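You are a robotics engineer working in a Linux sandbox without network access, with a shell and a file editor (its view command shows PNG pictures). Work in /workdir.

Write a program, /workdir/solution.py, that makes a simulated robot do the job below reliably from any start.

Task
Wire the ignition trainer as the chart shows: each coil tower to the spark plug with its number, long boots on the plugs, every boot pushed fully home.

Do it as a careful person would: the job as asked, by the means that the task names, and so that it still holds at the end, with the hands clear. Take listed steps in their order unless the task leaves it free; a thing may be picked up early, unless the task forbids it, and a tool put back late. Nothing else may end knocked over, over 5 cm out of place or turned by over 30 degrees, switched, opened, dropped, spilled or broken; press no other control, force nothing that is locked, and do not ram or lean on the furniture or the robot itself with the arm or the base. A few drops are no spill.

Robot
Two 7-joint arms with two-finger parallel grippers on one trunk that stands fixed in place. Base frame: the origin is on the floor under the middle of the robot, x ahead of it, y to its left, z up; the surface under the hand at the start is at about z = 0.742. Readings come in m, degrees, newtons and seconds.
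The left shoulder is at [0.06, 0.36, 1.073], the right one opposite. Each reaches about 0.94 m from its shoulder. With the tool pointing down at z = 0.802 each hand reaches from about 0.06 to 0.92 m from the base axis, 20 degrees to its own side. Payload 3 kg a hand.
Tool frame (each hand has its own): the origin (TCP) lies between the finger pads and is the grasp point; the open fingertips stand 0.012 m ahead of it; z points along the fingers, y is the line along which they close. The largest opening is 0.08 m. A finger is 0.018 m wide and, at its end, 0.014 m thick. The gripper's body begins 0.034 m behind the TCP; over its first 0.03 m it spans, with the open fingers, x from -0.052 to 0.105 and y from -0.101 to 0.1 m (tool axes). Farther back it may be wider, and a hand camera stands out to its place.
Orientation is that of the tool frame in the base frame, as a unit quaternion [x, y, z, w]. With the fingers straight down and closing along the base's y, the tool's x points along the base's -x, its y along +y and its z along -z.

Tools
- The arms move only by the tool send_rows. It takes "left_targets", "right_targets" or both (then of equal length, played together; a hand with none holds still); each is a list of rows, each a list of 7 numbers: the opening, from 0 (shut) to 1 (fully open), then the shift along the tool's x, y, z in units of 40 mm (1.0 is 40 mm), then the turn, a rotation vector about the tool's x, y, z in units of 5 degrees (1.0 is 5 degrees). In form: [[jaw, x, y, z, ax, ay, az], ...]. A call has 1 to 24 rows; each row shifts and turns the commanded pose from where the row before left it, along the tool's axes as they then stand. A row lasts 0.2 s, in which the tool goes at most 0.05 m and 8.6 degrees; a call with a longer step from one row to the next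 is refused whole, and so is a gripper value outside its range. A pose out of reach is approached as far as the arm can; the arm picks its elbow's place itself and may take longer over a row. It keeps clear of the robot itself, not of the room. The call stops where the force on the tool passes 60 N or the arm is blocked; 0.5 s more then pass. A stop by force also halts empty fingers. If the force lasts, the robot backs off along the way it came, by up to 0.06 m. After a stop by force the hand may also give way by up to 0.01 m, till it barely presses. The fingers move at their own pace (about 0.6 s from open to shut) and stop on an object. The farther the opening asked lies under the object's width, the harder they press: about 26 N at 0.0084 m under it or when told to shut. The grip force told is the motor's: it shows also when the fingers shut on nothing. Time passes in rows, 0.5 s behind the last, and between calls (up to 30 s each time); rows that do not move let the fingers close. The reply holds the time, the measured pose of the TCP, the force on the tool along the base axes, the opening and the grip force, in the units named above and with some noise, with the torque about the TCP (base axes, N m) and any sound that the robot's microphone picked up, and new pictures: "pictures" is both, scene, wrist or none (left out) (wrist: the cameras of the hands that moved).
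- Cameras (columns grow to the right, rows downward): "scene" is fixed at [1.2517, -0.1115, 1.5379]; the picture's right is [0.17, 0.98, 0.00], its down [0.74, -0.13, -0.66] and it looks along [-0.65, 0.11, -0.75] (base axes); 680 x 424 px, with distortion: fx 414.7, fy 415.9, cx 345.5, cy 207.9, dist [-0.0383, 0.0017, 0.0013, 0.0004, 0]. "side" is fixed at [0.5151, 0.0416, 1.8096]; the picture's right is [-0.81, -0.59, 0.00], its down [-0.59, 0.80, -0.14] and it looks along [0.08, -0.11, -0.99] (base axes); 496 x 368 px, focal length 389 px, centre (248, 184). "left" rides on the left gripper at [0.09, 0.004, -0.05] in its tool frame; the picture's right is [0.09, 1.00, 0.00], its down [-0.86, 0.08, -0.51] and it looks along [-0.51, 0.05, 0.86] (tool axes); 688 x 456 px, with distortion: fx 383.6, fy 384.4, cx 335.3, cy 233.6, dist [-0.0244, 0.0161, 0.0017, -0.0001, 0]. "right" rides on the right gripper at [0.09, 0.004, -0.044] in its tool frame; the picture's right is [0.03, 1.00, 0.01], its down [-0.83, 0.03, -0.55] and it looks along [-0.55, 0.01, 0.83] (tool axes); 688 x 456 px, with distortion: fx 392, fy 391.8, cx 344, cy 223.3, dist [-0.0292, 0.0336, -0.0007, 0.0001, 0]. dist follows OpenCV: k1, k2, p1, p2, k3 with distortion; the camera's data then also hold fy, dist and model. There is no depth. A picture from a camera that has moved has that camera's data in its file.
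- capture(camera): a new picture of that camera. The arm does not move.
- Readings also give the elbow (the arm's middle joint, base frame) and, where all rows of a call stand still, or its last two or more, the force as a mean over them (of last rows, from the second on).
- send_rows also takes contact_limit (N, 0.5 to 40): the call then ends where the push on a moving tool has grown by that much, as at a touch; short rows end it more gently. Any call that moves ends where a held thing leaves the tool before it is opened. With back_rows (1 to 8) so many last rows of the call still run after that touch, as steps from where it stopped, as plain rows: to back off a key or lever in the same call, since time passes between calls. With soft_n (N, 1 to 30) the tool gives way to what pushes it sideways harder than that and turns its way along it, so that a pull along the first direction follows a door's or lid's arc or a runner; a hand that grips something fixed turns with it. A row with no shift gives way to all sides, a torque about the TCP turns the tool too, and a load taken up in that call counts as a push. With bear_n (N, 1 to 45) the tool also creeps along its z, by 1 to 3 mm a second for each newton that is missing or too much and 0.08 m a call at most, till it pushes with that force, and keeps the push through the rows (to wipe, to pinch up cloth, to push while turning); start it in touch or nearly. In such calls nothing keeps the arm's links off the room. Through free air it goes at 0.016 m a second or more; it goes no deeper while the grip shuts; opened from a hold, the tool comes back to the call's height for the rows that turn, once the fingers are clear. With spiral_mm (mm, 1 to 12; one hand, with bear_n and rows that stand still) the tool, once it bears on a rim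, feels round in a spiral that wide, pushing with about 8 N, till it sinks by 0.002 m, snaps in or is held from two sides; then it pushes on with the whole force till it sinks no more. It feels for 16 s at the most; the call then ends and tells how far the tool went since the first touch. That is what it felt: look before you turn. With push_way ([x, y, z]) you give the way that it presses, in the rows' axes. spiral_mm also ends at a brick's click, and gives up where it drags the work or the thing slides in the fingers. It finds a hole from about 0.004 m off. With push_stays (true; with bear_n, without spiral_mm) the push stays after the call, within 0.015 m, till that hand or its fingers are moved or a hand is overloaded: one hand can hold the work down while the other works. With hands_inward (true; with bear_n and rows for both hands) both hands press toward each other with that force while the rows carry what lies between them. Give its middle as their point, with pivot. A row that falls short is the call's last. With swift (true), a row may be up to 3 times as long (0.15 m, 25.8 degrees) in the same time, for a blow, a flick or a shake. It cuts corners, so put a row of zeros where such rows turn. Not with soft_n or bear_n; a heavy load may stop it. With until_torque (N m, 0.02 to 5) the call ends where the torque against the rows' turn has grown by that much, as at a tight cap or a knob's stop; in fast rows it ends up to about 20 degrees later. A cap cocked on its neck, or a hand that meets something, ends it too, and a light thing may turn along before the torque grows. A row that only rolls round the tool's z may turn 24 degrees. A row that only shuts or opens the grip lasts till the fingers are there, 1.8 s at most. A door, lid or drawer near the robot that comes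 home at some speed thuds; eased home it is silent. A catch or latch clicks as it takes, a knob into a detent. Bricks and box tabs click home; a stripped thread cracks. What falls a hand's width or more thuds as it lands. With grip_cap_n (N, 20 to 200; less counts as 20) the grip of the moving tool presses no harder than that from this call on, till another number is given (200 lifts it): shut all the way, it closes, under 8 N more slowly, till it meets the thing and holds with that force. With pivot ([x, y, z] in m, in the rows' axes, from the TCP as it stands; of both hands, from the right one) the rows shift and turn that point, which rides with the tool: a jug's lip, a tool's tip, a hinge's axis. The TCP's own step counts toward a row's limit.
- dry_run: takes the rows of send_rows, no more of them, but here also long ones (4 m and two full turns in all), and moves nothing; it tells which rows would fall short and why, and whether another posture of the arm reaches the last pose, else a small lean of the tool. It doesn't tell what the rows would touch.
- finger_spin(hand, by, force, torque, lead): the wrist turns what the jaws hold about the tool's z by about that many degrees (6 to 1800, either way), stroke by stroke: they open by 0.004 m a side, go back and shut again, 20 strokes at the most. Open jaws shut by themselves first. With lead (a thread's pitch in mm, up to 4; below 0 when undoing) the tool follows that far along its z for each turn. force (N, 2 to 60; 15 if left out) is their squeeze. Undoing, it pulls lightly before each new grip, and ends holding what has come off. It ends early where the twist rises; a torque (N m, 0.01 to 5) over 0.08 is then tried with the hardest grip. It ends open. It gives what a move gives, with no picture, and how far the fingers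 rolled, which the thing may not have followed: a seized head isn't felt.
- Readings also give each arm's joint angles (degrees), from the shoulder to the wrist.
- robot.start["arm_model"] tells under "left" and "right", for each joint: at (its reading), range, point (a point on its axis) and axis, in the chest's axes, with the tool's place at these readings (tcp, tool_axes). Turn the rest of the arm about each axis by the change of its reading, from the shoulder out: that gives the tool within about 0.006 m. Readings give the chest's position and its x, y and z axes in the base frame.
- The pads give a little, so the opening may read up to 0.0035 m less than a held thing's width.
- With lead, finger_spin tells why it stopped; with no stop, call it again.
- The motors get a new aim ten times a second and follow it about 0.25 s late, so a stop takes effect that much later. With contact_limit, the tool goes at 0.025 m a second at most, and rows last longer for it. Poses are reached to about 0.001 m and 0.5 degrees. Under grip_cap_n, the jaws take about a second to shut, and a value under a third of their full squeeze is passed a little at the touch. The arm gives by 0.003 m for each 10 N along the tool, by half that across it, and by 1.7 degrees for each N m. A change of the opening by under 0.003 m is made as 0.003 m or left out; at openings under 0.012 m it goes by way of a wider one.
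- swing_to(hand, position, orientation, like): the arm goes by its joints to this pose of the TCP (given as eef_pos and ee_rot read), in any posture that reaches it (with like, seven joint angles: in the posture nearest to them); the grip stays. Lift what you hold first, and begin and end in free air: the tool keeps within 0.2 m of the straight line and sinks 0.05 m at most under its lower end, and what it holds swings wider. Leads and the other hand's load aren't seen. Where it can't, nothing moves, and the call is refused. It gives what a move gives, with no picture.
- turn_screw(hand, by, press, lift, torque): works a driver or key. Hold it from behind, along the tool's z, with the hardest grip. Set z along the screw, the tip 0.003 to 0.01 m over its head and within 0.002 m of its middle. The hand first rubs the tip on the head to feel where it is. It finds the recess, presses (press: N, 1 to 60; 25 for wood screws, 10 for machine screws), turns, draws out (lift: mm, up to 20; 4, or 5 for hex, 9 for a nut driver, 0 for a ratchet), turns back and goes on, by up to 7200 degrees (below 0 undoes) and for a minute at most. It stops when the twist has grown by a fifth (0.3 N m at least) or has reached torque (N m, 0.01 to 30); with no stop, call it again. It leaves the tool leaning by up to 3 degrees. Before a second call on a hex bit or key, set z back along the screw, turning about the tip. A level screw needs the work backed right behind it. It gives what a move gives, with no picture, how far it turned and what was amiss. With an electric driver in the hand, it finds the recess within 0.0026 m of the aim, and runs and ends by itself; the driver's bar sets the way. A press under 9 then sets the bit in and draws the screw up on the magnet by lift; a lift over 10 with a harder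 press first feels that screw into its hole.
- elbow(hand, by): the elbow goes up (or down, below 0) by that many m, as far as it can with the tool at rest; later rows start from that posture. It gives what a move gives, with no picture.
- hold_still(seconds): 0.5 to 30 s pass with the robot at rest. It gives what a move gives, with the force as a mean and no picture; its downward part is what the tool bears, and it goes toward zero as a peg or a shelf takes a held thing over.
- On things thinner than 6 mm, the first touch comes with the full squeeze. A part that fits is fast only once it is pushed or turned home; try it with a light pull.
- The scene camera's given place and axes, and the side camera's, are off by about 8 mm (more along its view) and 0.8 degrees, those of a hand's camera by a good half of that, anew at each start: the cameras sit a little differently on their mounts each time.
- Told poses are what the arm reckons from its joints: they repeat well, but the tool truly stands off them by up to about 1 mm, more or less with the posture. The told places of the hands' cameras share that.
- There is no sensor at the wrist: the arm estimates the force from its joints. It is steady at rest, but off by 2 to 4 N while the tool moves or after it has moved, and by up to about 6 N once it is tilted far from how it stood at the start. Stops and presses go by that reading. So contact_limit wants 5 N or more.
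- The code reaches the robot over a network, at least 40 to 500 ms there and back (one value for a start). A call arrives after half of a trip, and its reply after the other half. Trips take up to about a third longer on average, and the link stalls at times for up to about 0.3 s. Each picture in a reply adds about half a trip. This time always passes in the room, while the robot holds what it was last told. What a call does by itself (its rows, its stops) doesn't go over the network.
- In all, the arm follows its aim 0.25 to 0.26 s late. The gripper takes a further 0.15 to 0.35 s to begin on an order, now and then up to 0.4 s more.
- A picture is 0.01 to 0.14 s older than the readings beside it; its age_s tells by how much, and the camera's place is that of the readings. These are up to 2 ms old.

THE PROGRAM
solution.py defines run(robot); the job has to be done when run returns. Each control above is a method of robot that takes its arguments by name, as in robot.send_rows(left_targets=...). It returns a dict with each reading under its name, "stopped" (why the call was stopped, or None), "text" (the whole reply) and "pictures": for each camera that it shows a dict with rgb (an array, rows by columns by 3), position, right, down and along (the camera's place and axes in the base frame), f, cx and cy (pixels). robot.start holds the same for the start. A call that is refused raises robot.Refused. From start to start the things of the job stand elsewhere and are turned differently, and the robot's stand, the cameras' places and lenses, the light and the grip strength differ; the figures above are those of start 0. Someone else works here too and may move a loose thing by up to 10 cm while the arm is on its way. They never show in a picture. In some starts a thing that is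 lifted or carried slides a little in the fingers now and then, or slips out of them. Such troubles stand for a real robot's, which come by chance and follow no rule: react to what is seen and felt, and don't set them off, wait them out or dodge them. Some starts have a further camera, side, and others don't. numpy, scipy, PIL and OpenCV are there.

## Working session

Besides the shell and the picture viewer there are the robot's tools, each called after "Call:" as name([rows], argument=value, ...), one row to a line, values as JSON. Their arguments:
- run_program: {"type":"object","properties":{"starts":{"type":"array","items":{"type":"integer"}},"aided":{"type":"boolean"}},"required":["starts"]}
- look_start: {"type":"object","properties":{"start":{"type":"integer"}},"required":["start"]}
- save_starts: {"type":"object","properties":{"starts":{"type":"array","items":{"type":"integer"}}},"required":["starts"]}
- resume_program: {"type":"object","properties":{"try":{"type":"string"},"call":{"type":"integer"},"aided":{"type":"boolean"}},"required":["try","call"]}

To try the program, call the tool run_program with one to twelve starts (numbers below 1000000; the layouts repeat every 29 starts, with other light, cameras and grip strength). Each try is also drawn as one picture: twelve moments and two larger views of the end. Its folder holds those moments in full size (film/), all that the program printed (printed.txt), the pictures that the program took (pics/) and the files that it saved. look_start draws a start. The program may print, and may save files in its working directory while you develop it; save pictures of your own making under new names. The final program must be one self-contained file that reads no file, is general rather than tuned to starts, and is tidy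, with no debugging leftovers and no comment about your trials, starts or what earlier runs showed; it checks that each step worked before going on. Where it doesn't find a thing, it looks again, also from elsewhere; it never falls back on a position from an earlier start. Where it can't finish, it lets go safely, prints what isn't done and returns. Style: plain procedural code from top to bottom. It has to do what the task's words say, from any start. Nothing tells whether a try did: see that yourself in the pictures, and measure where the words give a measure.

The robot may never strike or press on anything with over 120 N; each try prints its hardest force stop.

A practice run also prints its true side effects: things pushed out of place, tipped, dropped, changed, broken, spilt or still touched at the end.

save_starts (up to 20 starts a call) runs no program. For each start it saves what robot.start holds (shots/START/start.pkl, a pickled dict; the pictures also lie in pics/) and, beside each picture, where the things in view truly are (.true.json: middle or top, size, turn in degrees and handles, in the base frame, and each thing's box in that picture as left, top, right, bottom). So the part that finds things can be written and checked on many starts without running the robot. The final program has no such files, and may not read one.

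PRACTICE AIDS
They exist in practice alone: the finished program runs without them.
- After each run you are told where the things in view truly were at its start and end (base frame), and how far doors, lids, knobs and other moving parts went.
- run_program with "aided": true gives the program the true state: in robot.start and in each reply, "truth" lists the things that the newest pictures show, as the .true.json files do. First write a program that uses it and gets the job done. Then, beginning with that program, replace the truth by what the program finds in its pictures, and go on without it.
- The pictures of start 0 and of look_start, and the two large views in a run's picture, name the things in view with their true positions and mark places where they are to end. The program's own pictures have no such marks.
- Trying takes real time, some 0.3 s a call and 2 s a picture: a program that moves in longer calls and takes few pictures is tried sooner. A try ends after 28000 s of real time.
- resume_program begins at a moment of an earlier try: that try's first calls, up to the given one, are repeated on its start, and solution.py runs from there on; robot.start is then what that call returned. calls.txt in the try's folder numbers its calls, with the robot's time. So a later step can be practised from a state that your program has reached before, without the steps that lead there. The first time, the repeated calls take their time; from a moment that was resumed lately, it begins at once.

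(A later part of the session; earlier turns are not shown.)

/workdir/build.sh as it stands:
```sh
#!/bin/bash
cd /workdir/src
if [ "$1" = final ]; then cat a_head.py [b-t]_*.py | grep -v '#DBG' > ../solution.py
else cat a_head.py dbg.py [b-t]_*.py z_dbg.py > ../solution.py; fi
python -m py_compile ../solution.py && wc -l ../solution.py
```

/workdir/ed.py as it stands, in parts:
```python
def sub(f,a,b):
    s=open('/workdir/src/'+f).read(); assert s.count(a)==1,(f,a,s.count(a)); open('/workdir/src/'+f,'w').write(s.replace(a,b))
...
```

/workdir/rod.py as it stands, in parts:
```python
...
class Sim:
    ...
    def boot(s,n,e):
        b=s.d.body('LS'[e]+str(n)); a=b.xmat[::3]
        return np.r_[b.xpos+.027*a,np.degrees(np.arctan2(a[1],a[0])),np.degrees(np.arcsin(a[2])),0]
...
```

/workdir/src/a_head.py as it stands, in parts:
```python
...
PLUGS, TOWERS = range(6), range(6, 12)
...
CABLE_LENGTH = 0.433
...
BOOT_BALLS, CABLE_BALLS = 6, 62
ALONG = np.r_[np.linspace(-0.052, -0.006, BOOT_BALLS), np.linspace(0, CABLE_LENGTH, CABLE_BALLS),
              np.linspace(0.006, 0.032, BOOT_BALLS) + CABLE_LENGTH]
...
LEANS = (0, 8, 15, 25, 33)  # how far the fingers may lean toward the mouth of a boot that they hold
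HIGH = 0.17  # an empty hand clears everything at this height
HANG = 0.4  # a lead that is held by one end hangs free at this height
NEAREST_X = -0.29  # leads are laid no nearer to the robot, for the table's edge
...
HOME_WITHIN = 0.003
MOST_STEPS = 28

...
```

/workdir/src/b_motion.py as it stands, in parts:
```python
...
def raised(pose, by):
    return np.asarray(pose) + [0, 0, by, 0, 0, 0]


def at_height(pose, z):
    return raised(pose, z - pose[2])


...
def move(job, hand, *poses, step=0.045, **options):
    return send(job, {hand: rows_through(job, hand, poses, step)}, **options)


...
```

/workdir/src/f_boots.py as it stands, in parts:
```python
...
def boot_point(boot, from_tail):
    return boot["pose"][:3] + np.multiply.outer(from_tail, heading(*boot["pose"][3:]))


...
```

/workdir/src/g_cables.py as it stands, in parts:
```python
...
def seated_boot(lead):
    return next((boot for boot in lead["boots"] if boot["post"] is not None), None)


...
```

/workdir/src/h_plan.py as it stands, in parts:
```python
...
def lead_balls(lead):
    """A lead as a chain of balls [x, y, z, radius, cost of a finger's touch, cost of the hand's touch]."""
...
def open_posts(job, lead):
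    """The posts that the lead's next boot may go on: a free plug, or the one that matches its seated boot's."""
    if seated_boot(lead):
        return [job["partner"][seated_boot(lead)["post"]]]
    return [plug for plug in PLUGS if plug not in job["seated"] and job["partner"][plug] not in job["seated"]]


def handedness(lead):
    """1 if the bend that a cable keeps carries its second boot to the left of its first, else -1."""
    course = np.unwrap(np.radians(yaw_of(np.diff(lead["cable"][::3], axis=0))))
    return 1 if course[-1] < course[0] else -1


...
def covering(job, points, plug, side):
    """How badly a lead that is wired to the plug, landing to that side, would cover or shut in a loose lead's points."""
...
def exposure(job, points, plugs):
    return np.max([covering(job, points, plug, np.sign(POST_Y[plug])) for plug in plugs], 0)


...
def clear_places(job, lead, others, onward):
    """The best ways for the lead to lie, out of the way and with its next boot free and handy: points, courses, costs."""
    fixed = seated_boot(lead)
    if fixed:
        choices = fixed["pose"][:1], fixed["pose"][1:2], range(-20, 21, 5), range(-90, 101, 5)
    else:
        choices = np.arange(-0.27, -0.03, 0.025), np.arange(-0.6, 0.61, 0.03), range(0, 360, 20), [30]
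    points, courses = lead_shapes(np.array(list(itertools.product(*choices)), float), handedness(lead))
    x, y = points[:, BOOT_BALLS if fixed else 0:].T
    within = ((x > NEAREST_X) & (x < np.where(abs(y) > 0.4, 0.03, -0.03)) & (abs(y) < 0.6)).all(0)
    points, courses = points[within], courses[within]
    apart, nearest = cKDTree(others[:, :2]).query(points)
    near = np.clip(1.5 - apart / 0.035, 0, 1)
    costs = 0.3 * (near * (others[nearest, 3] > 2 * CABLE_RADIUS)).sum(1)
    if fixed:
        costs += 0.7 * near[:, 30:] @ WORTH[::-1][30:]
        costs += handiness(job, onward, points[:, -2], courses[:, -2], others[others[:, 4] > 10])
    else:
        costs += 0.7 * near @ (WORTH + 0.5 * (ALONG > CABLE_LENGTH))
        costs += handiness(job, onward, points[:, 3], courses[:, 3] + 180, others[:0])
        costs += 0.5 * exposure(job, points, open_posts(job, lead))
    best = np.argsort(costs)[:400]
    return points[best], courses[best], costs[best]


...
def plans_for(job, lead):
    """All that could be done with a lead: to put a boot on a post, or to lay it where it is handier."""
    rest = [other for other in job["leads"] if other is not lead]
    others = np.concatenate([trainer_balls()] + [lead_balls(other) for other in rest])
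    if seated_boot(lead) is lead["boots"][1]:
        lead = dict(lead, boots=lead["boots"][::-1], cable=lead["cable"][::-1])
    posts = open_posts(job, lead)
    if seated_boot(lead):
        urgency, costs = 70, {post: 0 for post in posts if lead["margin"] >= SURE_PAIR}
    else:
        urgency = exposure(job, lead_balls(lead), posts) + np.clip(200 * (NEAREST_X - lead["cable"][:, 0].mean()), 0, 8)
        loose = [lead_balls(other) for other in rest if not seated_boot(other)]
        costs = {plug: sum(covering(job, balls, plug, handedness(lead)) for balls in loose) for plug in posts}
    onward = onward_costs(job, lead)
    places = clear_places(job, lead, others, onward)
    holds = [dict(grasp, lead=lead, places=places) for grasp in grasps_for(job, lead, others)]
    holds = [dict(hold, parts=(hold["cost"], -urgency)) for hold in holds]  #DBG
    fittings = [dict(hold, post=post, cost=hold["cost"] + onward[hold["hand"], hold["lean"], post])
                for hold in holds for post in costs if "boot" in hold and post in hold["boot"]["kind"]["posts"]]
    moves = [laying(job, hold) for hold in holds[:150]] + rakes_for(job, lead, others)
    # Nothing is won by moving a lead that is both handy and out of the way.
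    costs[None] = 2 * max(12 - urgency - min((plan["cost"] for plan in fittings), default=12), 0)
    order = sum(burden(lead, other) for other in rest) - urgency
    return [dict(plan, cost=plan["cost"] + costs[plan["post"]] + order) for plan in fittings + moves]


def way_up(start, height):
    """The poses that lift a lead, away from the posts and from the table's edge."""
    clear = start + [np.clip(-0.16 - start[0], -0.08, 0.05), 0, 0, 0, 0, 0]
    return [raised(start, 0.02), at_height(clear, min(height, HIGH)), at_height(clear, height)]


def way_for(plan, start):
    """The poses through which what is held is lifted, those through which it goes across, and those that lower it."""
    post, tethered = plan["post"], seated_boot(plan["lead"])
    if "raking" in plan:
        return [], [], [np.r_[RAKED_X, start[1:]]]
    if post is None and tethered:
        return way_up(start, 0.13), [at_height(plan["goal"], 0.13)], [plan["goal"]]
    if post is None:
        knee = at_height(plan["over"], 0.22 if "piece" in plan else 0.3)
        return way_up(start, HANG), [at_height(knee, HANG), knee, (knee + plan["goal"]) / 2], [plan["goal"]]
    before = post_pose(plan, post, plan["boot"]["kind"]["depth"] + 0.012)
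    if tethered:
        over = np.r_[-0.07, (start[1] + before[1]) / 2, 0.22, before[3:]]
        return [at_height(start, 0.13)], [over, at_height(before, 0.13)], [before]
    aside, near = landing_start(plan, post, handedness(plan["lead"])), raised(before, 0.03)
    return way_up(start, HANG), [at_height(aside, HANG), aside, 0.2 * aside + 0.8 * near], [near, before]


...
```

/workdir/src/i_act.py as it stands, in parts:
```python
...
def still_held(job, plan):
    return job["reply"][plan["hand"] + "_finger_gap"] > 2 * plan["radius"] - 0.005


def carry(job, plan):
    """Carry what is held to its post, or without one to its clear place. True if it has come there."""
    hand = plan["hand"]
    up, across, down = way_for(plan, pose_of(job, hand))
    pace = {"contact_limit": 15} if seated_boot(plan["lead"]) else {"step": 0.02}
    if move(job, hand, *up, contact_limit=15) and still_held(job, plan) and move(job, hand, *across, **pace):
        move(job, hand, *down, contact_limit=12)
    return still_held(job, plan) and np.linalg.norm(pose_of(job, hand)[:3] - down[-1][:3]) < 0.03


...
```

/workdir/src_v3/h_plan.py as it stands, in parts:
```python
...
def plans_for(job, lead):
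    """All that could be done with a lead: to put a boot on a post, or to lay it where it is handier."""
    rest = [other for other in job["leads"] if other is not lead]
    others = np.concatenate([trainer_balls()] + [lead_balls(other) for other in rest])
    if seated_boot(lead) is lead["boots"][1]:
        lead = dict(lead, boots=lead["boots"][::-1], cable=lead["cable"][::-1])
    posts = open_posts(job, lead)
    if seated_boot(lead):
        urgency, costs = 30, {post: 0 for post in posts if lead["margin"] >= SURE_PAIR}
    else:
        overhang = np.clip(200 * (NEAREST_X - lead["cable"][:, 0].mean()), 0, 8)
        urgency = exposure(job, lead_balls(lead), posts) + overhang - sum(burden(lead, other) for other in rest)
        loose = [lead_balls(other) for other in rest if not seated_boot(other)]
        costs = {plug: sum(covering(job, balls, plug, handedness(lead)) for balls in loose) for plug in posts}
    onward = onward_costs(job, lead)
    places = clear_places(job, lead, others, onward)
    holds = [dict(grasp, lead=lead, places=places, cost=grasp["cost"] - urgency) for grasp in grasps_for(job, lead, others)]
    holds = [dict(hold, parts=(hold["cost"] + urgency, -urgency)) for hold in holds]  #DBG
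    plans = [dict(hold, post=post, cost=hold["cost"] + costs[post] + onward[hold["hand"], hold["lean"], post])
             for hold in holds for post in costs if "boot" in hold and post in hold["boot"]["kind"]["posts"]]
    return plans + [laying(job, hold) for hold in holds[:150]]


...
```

```bash
cd /workdir && cp -r src src_v4 && cat ed.py && python - <<'E'
from ed import *
sub('h_plan','''    """The posts that the lead's next boot may go on: a free plug, or the one that matches its seated boot's."""
    if seated_boot(lead):
        return [job["partner"][seated_boot(lead)["post"]]]
    return [plug for plug in PLUGS if plug not in job["seated"] and job["partner"][plug] not in job["seated"]]
''','''    """The posts that the lead's next boot may go on: one of a free pair, or the one that matches its seated boot's."""
    if seated_boot(lead):
        return [job["partner"][seated_boot(lead)["post"]]]
    return [post for post in lead["boots"][0]["kind"]["posts"] if not {post, job["partner"][post]} & set(job["seated"])]


def in_fitting_order(lead):
    """The lead, running from the boot that goes on first. That is the long one, unless it is caught on its own cable."""
    long, short = lead["boots"]
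    gaps, _ = cKDTree(lead["cable"][CABLE_BALLS // 2:]).query(boot_point(long, np.linspace(0.02, 0.052, 9)))
    caught = long["post"] is None and long["score"] > 0 and gaps.min() < (0.0105 if short["post"] is None else 0.025)
    order = -1 if caught or seated_boot(lead) is short else 1
    return dict(lead, boots=lead["boots"][::order], cable=lead["cable"][::order], caught=caught)
''')
sub('h_plan','''    if seated_boot(lead) is lead["boots"][1]:
        lead = dict(lead, boots=lead["boots"][::-1], cable=lead["cable"][::-1])
    posts = open_posts(job, lead)
''','''    lead = in_fitting_order(lead)
    posts = open_posts(job, lead)
''')
sub('h_plan','''        urgency = exposure(job, lead_balls(lead), posts) + np.clip(200 * (NEAREST_X - lead["cable"][:, 0].mean()), 0, 8)
''','''        overhang = np.clip(200 * (NEAREST_X - lead["cable"][:, 0].mean()), 0, 8)
        urgency = exposure(job, lead_balls(lead), posts) + overhang + 10 * lead["caught"]
''')
sub('h_plan','''    holds = [dict(hold, parts=(hold["cost"], -urgency)) for hold in holds]  #DBG
''','''    if needs_tug(lead):
        holds = [hold for hold in holds if "piece" in hold and ALONG[hold["ball"]] > 0.7 * CABLE_LENGTH]
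    holds = [dict(hold, parts=(hold["cost"], -urgency)) for hold in holds]  #DBG
''')
sub('h_plan','''def handedness(lead):''','''def needs_tug(lead):
    """A caught long boot can be pulled off its cable once a tower holds the short boot."""
    return lead["caught"] and seated_boot(lead) is not None


def handedness(lead):''')
sub('h_plan','''    if post is None and tethered:
        return way_up(start, 0.13), [at_height(plan["goal"], 0.13)], [plan["goal"]]
''','''    if needs_tug(plan["lead"]):
        # The tug goes square to the tower, so that the short boot stays on.
        middle = tethered["pose"][1]
        aside = np.copysign(CABLE_LENGTH - ALONG[plan["ball"]] + 0.13, start[1] - middle)
        tug = [np.r_[-0.045, middle + share * aside, LOW, start[3:]] for share in (0.4, 1)]
        return [raised(start, 0.04), *tug], [at_height(plan["goal"], LOW)], [plan["goal"]]
    if post is None and tethered:
        return way_up(start, LOW), [at_height(plan["goal"], LOW)], [plan["goal"]]
''')
sub('h_plan','''        return [at_height(start, 0.13)], [over, at_height(before, 0.13)], [before]''','''        return [at_height(start, LOW)], [over, at_height(before, LOW)], [before]''')
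sub('a_head','''HIGH = 0.17  #''','''LOW = 0.13  # a lead that is on a post by its other end is carried at this height
HIGH = 0.17  #''')
sub('a_head','MOST_STEPS = 28','MOST_STEPS = 40')
sub('i_act','''    if move(job, hand, *up, contact_limit=15) and still_held(job, plan) and move(job, hand, *across, **pace):
''','''    lifted = move(job, hand, *up, contact_limit=40 if needs_tug(plan["lead"]) else 15)
    if lifted and still_held(job, plan) and move(job, hand, *across, **pace):
''')
E
./build.sh; cat y7.py
```

```text
def sub(f,a,b):
    s=open('/workdir/src/'+f).read(); assert s.count(a)==1,(f,a,s.count(a)); open('/workdir/src/'+f,'w').write(s.replace(a,b))
def cut(f,a,b,new):
    s=open('/workdir/src/'+f).read(); i=s.index(a); j=s.index(b,i) if b else len(s); open('/workdir/src/'+f,'w').write(s[:i]+new+s[j:])
1348 ../solution.py
from off import *
from sk import sketch
from multiprocessing import Pool
N=[1,3,5,2,4,6,1,4,5,2,3,6]
def fixjob(job):
    job.setdefault('lay before',sum(job.get('lying',{}).values(),[])[-6:]); job.setdefault('laid',[]); job.setdefault('leads',[]); job.setdefault('failed',[])
    job.update(partner=[next(k for k in range(12) if k!=p and N[k]==N[p]) for p in range(12)]); job['seated']={p:True for p in job.get('seated',[])}
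    job.setdefault('tried',[f for f in job['failed'] if isinstance(f,np.ndarray)])
    for l in job['leads']:
        for b in l['boots']: b['kind']=LONG if b['kind']['length']>.05 else SHORT
    return job
def one(a):
    d,n=a
    K,E=load_run(d); e=[e for e in E if 'ids' in e][n]; job=fixjob(e['job'])
    if os.environ.get('NOLAID'): job['laid']=[]
    t1=time.time()
    if os.environ.get('FIND') or any(len(l['cable'])!=62 for l in e['leads']): job['leads']=find_leads(job,[with_maps(job,v) for v in views_of(K,e)])
    else: job['leads']=e['leads']
    leads=job['leads']; t0=time.time()
    P=sorted([p for l in leads if loose_boots(l) for p in plans_for(job,l)],key=lambda p:p['cost']); plan=P[0]; t2=time.time(); up,ac,down=way_for(plan,plan['pose']); plan['goal']=down[-1]
    alt=next((p for p in P if (p['post'] is None)!=(plan['post'] is None)),None)
    f=lambda p:f"{p['hand'][0]} b{p['ball']} {'RAKE' if 'raking' in p else 'l%s'%p.get('lean')} >{p['post']} {p['cost']:.1f} {np.round(p['parts'],1)}" if p else ''
    return f"{d} {n} {t0-t1:.1f}s {t2-t0:.1f}s {time.time()-t2:.1f}s {f(plan)} {mm(plan['pose'])} {mm(down[-1]) if plan['post'] is None else ''} || {f(alt)}"+('\n    '+describe(leads) if os.environ.get('FIND') else ''), sketch(leads,f'{d} {n}',plan=plan,marks=[plan['shape']] if 'shape' in plan else [])
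if __name__=='__main__':
    A=[(a.split(':')[0],int(n)) for a in sys.argv[1:] for n in a.split(':')[1].split(',')]
    with Pool(2) as P: R=P.map(one,A,1)
    print(*[r[0] for r in R],sep='\n'); mont([r[1] for r in R],3,'v/a.png')Traceback (most recent call last):
  File "<stdin>", line 2, in <module>
  File "/workdir/ed.py", line 2, in sub
    s=open('/workdir/src/'+f).read(); assert s.count(a)==1,(f,a,s.count(a)); open('/workdir/src/'+f,'w').write(s.replace(a,b))
      ~~~~^^^^^^^^^^^^^^^^^^^
FileNotFoundError: [Errno 2] No such file or directory: '/workdir/src/h_plan'
```

```bash
cd /workdir && cat > ed.py <<'E'
def _p(f): return '/workdir/src/'+f+('' if f.endswith('.py') else '.py')
def sub(f,a,b):
    s=open(_p(f)).read(); assert s.count(a)==1,(f,a,s.count(a)); open(_p(f),'w').write(s.replace(a,b))
def cut(f,a,b,new):
    s=open(_p(f)).read(); i=s.index(a); j=s.index(b,i) if b else len(s); open(_p(f),'w').write(s[:i]+new+s[j:])
E
python - <<'E'
from ed import *
sub('h_plan','''    """The posts that the lead's next boot may go on: a free plug, or the one that matches its seated boot's."""
    if seated_boot(lead):
        return [job["partner"][seated_boot(lead)["post"]]]
    return [plug for plug in PLUGS if plug not in job["seated"] and job["partner"][plug] not in job["seated"]]
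''','''    """The posts that the lead's next boot may go on: one of a free pair, or the one that matches its seated boot's."""
    if seated_boot(lead):
        return [job["partner"][seated_boot(lead)["post"]]]
    return [post for post in lead["boots"][0]["kind"]["posts"] if not {post, job["partner"][post]} & set(job["seated"])]


def in_fitting_order(lead):
    """The lead, running from the boot that goes on first. That is the long one, unless it is caught on its own cable."""
    long, short = lead["boots"]
    gaps, _ = cKDTree(lead["cable"][CABLE_BALLS // 2:]).query(boot_point(long, np.linspace(0.02, 0.052, 9)))
    caught = long["post"] is None and long["score"] > 0 and gaps.min() < (0.0105 if short["post"] is None else 0.025)
    order = -1 if caught or seated_boot(lead) is short else 1
    return dict(lead, boots=lead["boots"][::order], cable=lead["cable"][::order], caught=caught)
''')
sub('h_plan','''    if seated_boot(lead) is lead["boots"][1]:
        lead = dict(lead, boots=lead["boots"][::-1], cable=lead["cable"][::-1])
    posts = open_posts(job, lead)
''','''    lead = in_fitting_order(lead)
    posts = open_posts(job, lead)
''')
sub('h_plan','''        urgency = exposure(job, lead_balls(lead), posts) + np.clip(200 * (NEAREST_X - lead["cable"][:, 0].mean()), 0, 8)
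''','''        overhang = np.clip(200 * (NEAREST_X - lead["cable"][:, 0].mean()), 0, 8)
        urgency = exposure(job, lead_balls(lead), posts) + overhang + 10 * lead["caught"]
''')
sub('h_plan','''    holds = [dict(hold, parts=(hold["cost"], -urgency)) for hold in holds]  #DBG
''','''    if needs_tug(lead):
        holds = [hold for hold in holds if "piece" in hold and ALONG[hold["ball"]] > 0.7 * CABLE_LENGTH]
    holds = [dict(hold, parts=(hold["cost"], -urgency)) for hold in holds]  #DBG
''')
sub('h_plan','''def handedness(lead):''','''def needs_tug(lead):
    """A caught long boot can be pulled off its cable once a tower holds the short boot."""
    return lead["caught"] and seated_boot(lead) is not None


def handedness(lead):''')
sub('h_plan','''    if post is None and tethered:
        return way_up(start, 0.13), [at_height(plan["goal"], 0.13)], [plan["goal"]]
''','''    if needs_tug(plan["lead"]):
        # The tug goes square to the tower, so that the short boot stays on.
        middle = tethered["pose"][1]
        aside = np.copysign(CABLE_LENGTH - ALONG[plan["ball"]] + 0.13, start[1] - middle)
        tug = [np.r_[-0.045, middle + share * aside, LOW, start[3:]] for share in (0.4, 1)]
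        return [raised(start, 0.04), *tug], [at_height(plan["goal"], LOW)], [plan["goal"]]
    if post is None and tethered:
        return way_up(start, LOW), [at_height(plan["goal"], LOW)], [plan["goal"]]
''')
sub('h_plan','''        return [at_height(start, 0.13)], [over, at_height(before, 0.13)], [before]''','''        return [at_height(start, LOW)], [over, at_height(before, LOW)], [before]''')
sub('a_head','''HIGH = 0.17  #''','''LOW = 0.13  # a lead that is on a post by its other end is carried at this height
HIGH = 0.17  #''')
sub('a_head','MOST_STEPS = 28','MOST_STEPS = 40')
sub('i_act','''    if move(job, hand, *up, contact_limit=15) and still_held(job, plan) and move(job, hand, *across, **pace):
''','''    lifted = move(job, hand, *up, contact_limit=40 if needs_tug(plan["lead"]) else 15)
    if lifted and still_held(job, plan) and move(job, hand, *across, **pace):
''')
E
./build.sh; sed -i "s/^    leads=job\['leads'\]; t0=time.time()/    job['views']=[with_maps(job,v) for v in views_of(K,e)]; leads=job['leads']; t0=time.time()/" y7.py; python y7.py 026_start8:0,1 019_start8:0,15 018_start8:0 024_start8:1
```

```text
1372 ../solution.pymultiprocessing.pool.RemoteTraceback: 
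"""
Traceback (most recent call last):
  File "/workdir/y7.py", line 20, in one
    P=sorted([p for l in leads if loose_boots(l) for p in plans_for(job,l)],key=lambda p:p['cost']); plan=P[0]; t2=time.time(); up,ac,down=way_for(plan,plan['pose']); plan['goal']=down[-1]
                                                          ~~~~~~~~~^^^^^^^
  File "/workdir/src/h_plan.py", line 283, in plans_for
    places = clear_places(job, lead, others, onward)
  File "/workdir/src/h_plan.py", line 238, in clear_places
    costs += handiness(job, onward, points[:, -2], courses[:, -2], others[others[:, 4] > 10])
             ~~~~~~~~~^^^^^^^^^^^^^^^^^^^^^^^^^^^^^^^^^^^^^^^^^^^^^^^^^^^^^^^^^^^^^^^^^^^^^^^
  File "/workdir/src/h_plan.py", line 219, in handiness
    return np.min(costs, 0) - np.min(costs)
                              ~~~~~~^^^^^^^
ValueError: zero-size array to reduction operation minimum which has no identity
"""

The above exception was the direct cause of the following exception:

Traceback (most recent call last):
  File "/workdir/y7.py", line 26, in <module>
    with Pool(2) as P: R=P.map(one,A,1)
                         ~~~~~^^^^^^^^^
ValueError: zero-size array to reduction operation minimum which has no identity
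```

View /workdir/v/a.png

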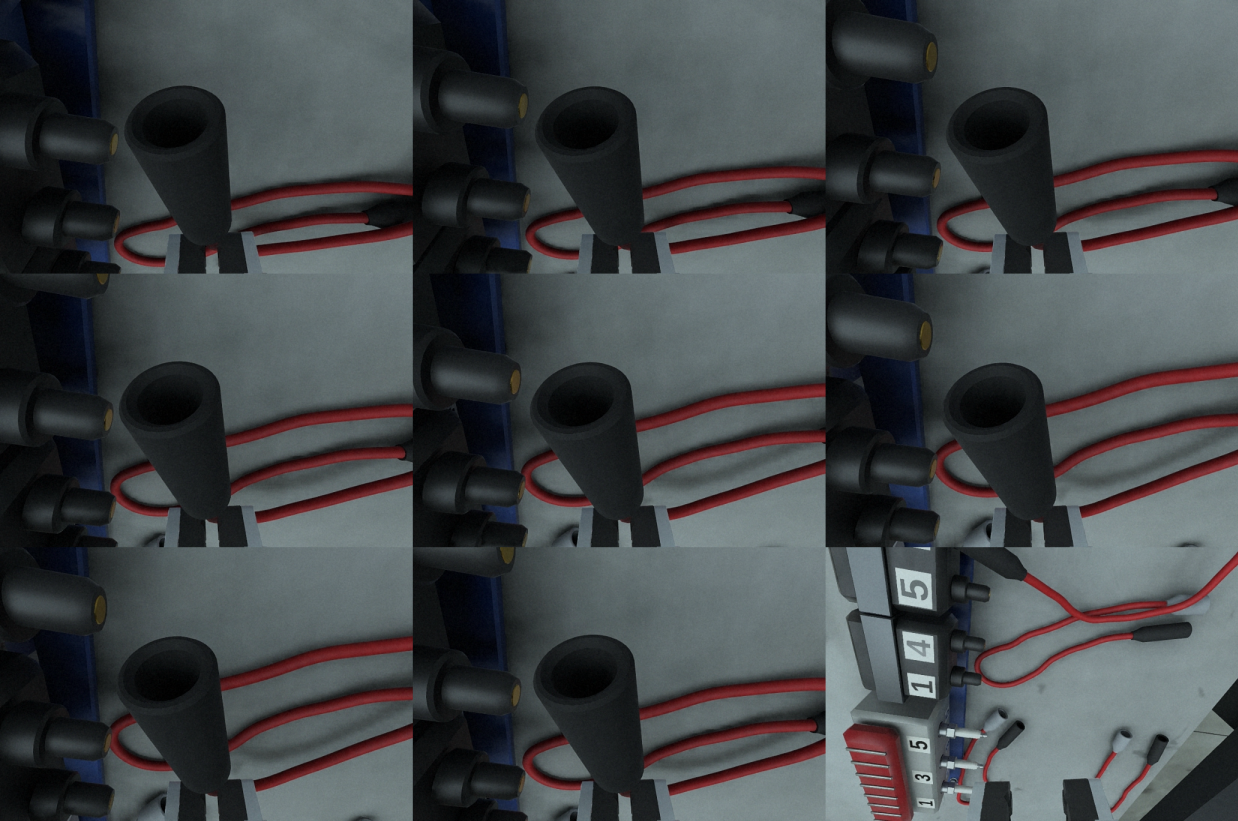

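```bash
cd /workdir && python - <<'E'
from ed import *
sub('h_plan','points[:, BOOT_BALLS if fixed else 0:].T','points[:, 2 * BOOT_BALLS if fixed else 0:].T')
E
./build.sh; python y7.py 026_start8:0,1 019_start8:0,15 018_start8:0 024_start8:1
```

```text
1372 ../solution.py
026_start8 0 0.1s 5.1s 0.0s l b24 lNone >None -19.0 [  2.1 -28.4   1.8] (-23.8 370.4 12.5 -62 0 0) (-75.9 556.1 55.0 227 0 0) || r b3 l25 >3 -11.9 [  2.4 -17.3]
026_start8 1 0.1s 4.5s 0.0s r b64 lNone >None -58.9 [  2.3 -70.    0.6] (-97.9 -64.0 76.9 -63 0 0) (-261.8 4.7 55.0 115 0 0) || r b1 l8 >3 1.9 [  3.7 -16.8]
019_start8 0 0.1s 4.8s 0.0s l b24 lNone >None -19.2 [  1.9 -28.4   1.8] (-26.1 371.4 12.5 -62 0 0) (-75.9 556.1 55.0 227 0 0) || r b3 l25 >3 -12.1 [  2.3 -17.3]
019_start8 15 0.1s 0.8s 0.0s r b3 l0 >None -5.1 [ -0.  -11.9   1.1] (-266.6 22.1 22.5 89 9 0) (-76.3 -464.3 14.5 400 9 0) || r b3 l0 >11 -1.8 [ -0.  -11.9]
018_start8 0 0.1s 5.0s 0.0s l b24 lNone >None -19.1 [  2.  -28.3   1.7] (-25.3 371.4 12.5 -66 0 0) (-75.9 556.1 55.0 227 0 0) || r b3 l25 >3 -12.2 [  2.2 -17.3]
024_start8 1 0.0s 4.9s 0.0s l b24 lNone >None -19.2 [  1.9 -28.3   1.7] (-27.7 370.5 12.5 -60 0 0) (-75.9 556.1 55.0 227 0 0) || r b3 l25 >3 -11.3 [  2.3 -17.3]
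```

View /workdir/v/a.png

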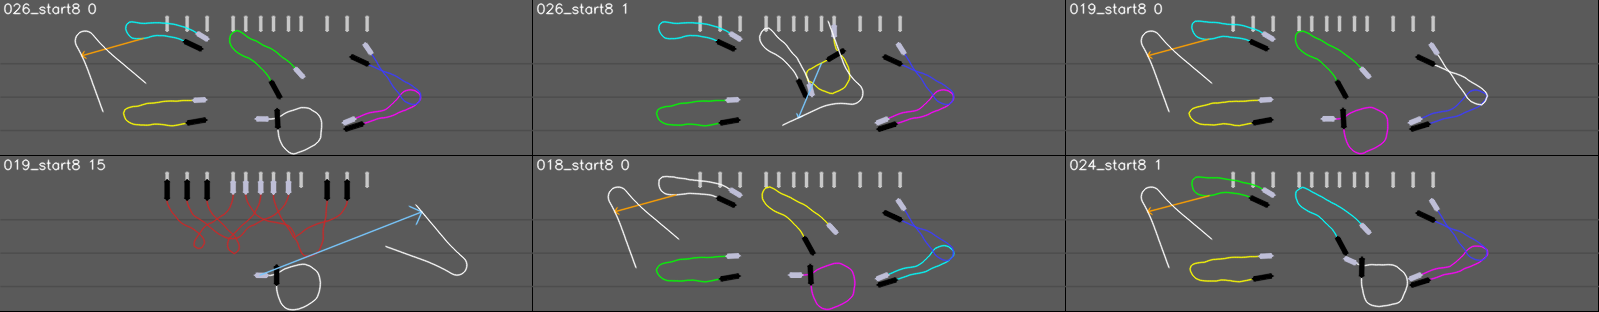

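```bash
cd /workdir && python - <<'E'
from ed import *
sub('h_plan','''        overhang = np.clip(200 * (NEAREST_X - lead["cable"][:, 0].mean()), 0, 8)
        urgency = exposure(job, lead_balls(lead), posts) + overhang + 10 * lead["caught"]
        loose = [lead_balls(other) for other in rest if not seated_boot(other)]
        costs = {plug: sum(covering(job, balls, plug, handedness(lead)) for balls in loose) for plug in posts}
''','''        overhang = np.clip(200 * (NEAREST_X - lead["cable"][:, 0].mean()), 0, 8)
        urgency = exposure(job, lead_balls(lead), posts) + overhang
        loose = [lead_balls(other) for other in rest if not seated_boot(other)]
        costs = {post: sum(covering(job, balls, post, handedness(lead)) for balls in loose) - 12 * lead["caught"]
                 for post in posts}
''')
E
./build.sh; python y7.py 026_start8:0 019_start8:2,3,7,15
```

```text
1373 ../solution.py
026_start8 0 0.1s 4.9s 0.0s l b24 lNone >None -19.0 [  2.1 -28.4   1.8] (-23.8 370.4 12.5 -62 0 0) (-75.9 556.1 55.0 227 0 0) || r b3 l25 >3 -11.9 [  2.4 -17.3]
019_start8 2 0.1s 4.0s 0.0s l b24 lNone >None -19.2 [  1.9 -28.4   1.8] (-26.1 371.4 12.5 -62 0 0) (-75.9 556.1 55.0 227 0 0) || r b1 l8 >5 -1.8 [  3.6 -18.8]
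019_start8 3 0.1s 4.2s 0.0s l b3 l25 >8 -11.9 [ 1.  -1.3] (-265.8 18.5 18.9 270 -28 0)  || r b72 l0 >None -1.1 [  0.5 -18.8   8.5]
019_start8 7 0.1s 2.4s 0.0s l b3 l25 >8 -12.4 [ 0.9 -1.3] (-265.8 18.4 18.6 270 -28 0)  || r b24 lNone >None -3.7 [  2.1 -18.9   5.4]
019_start8 15 0.1s 0.8s 0.0s r b3 l0 >11 -3.8 [-0.  -1.9] (-266.6 22.1 22.5 89 9 0)  || r b3 l0 >None 5.2 [-0.  -1.9  1.1]
```

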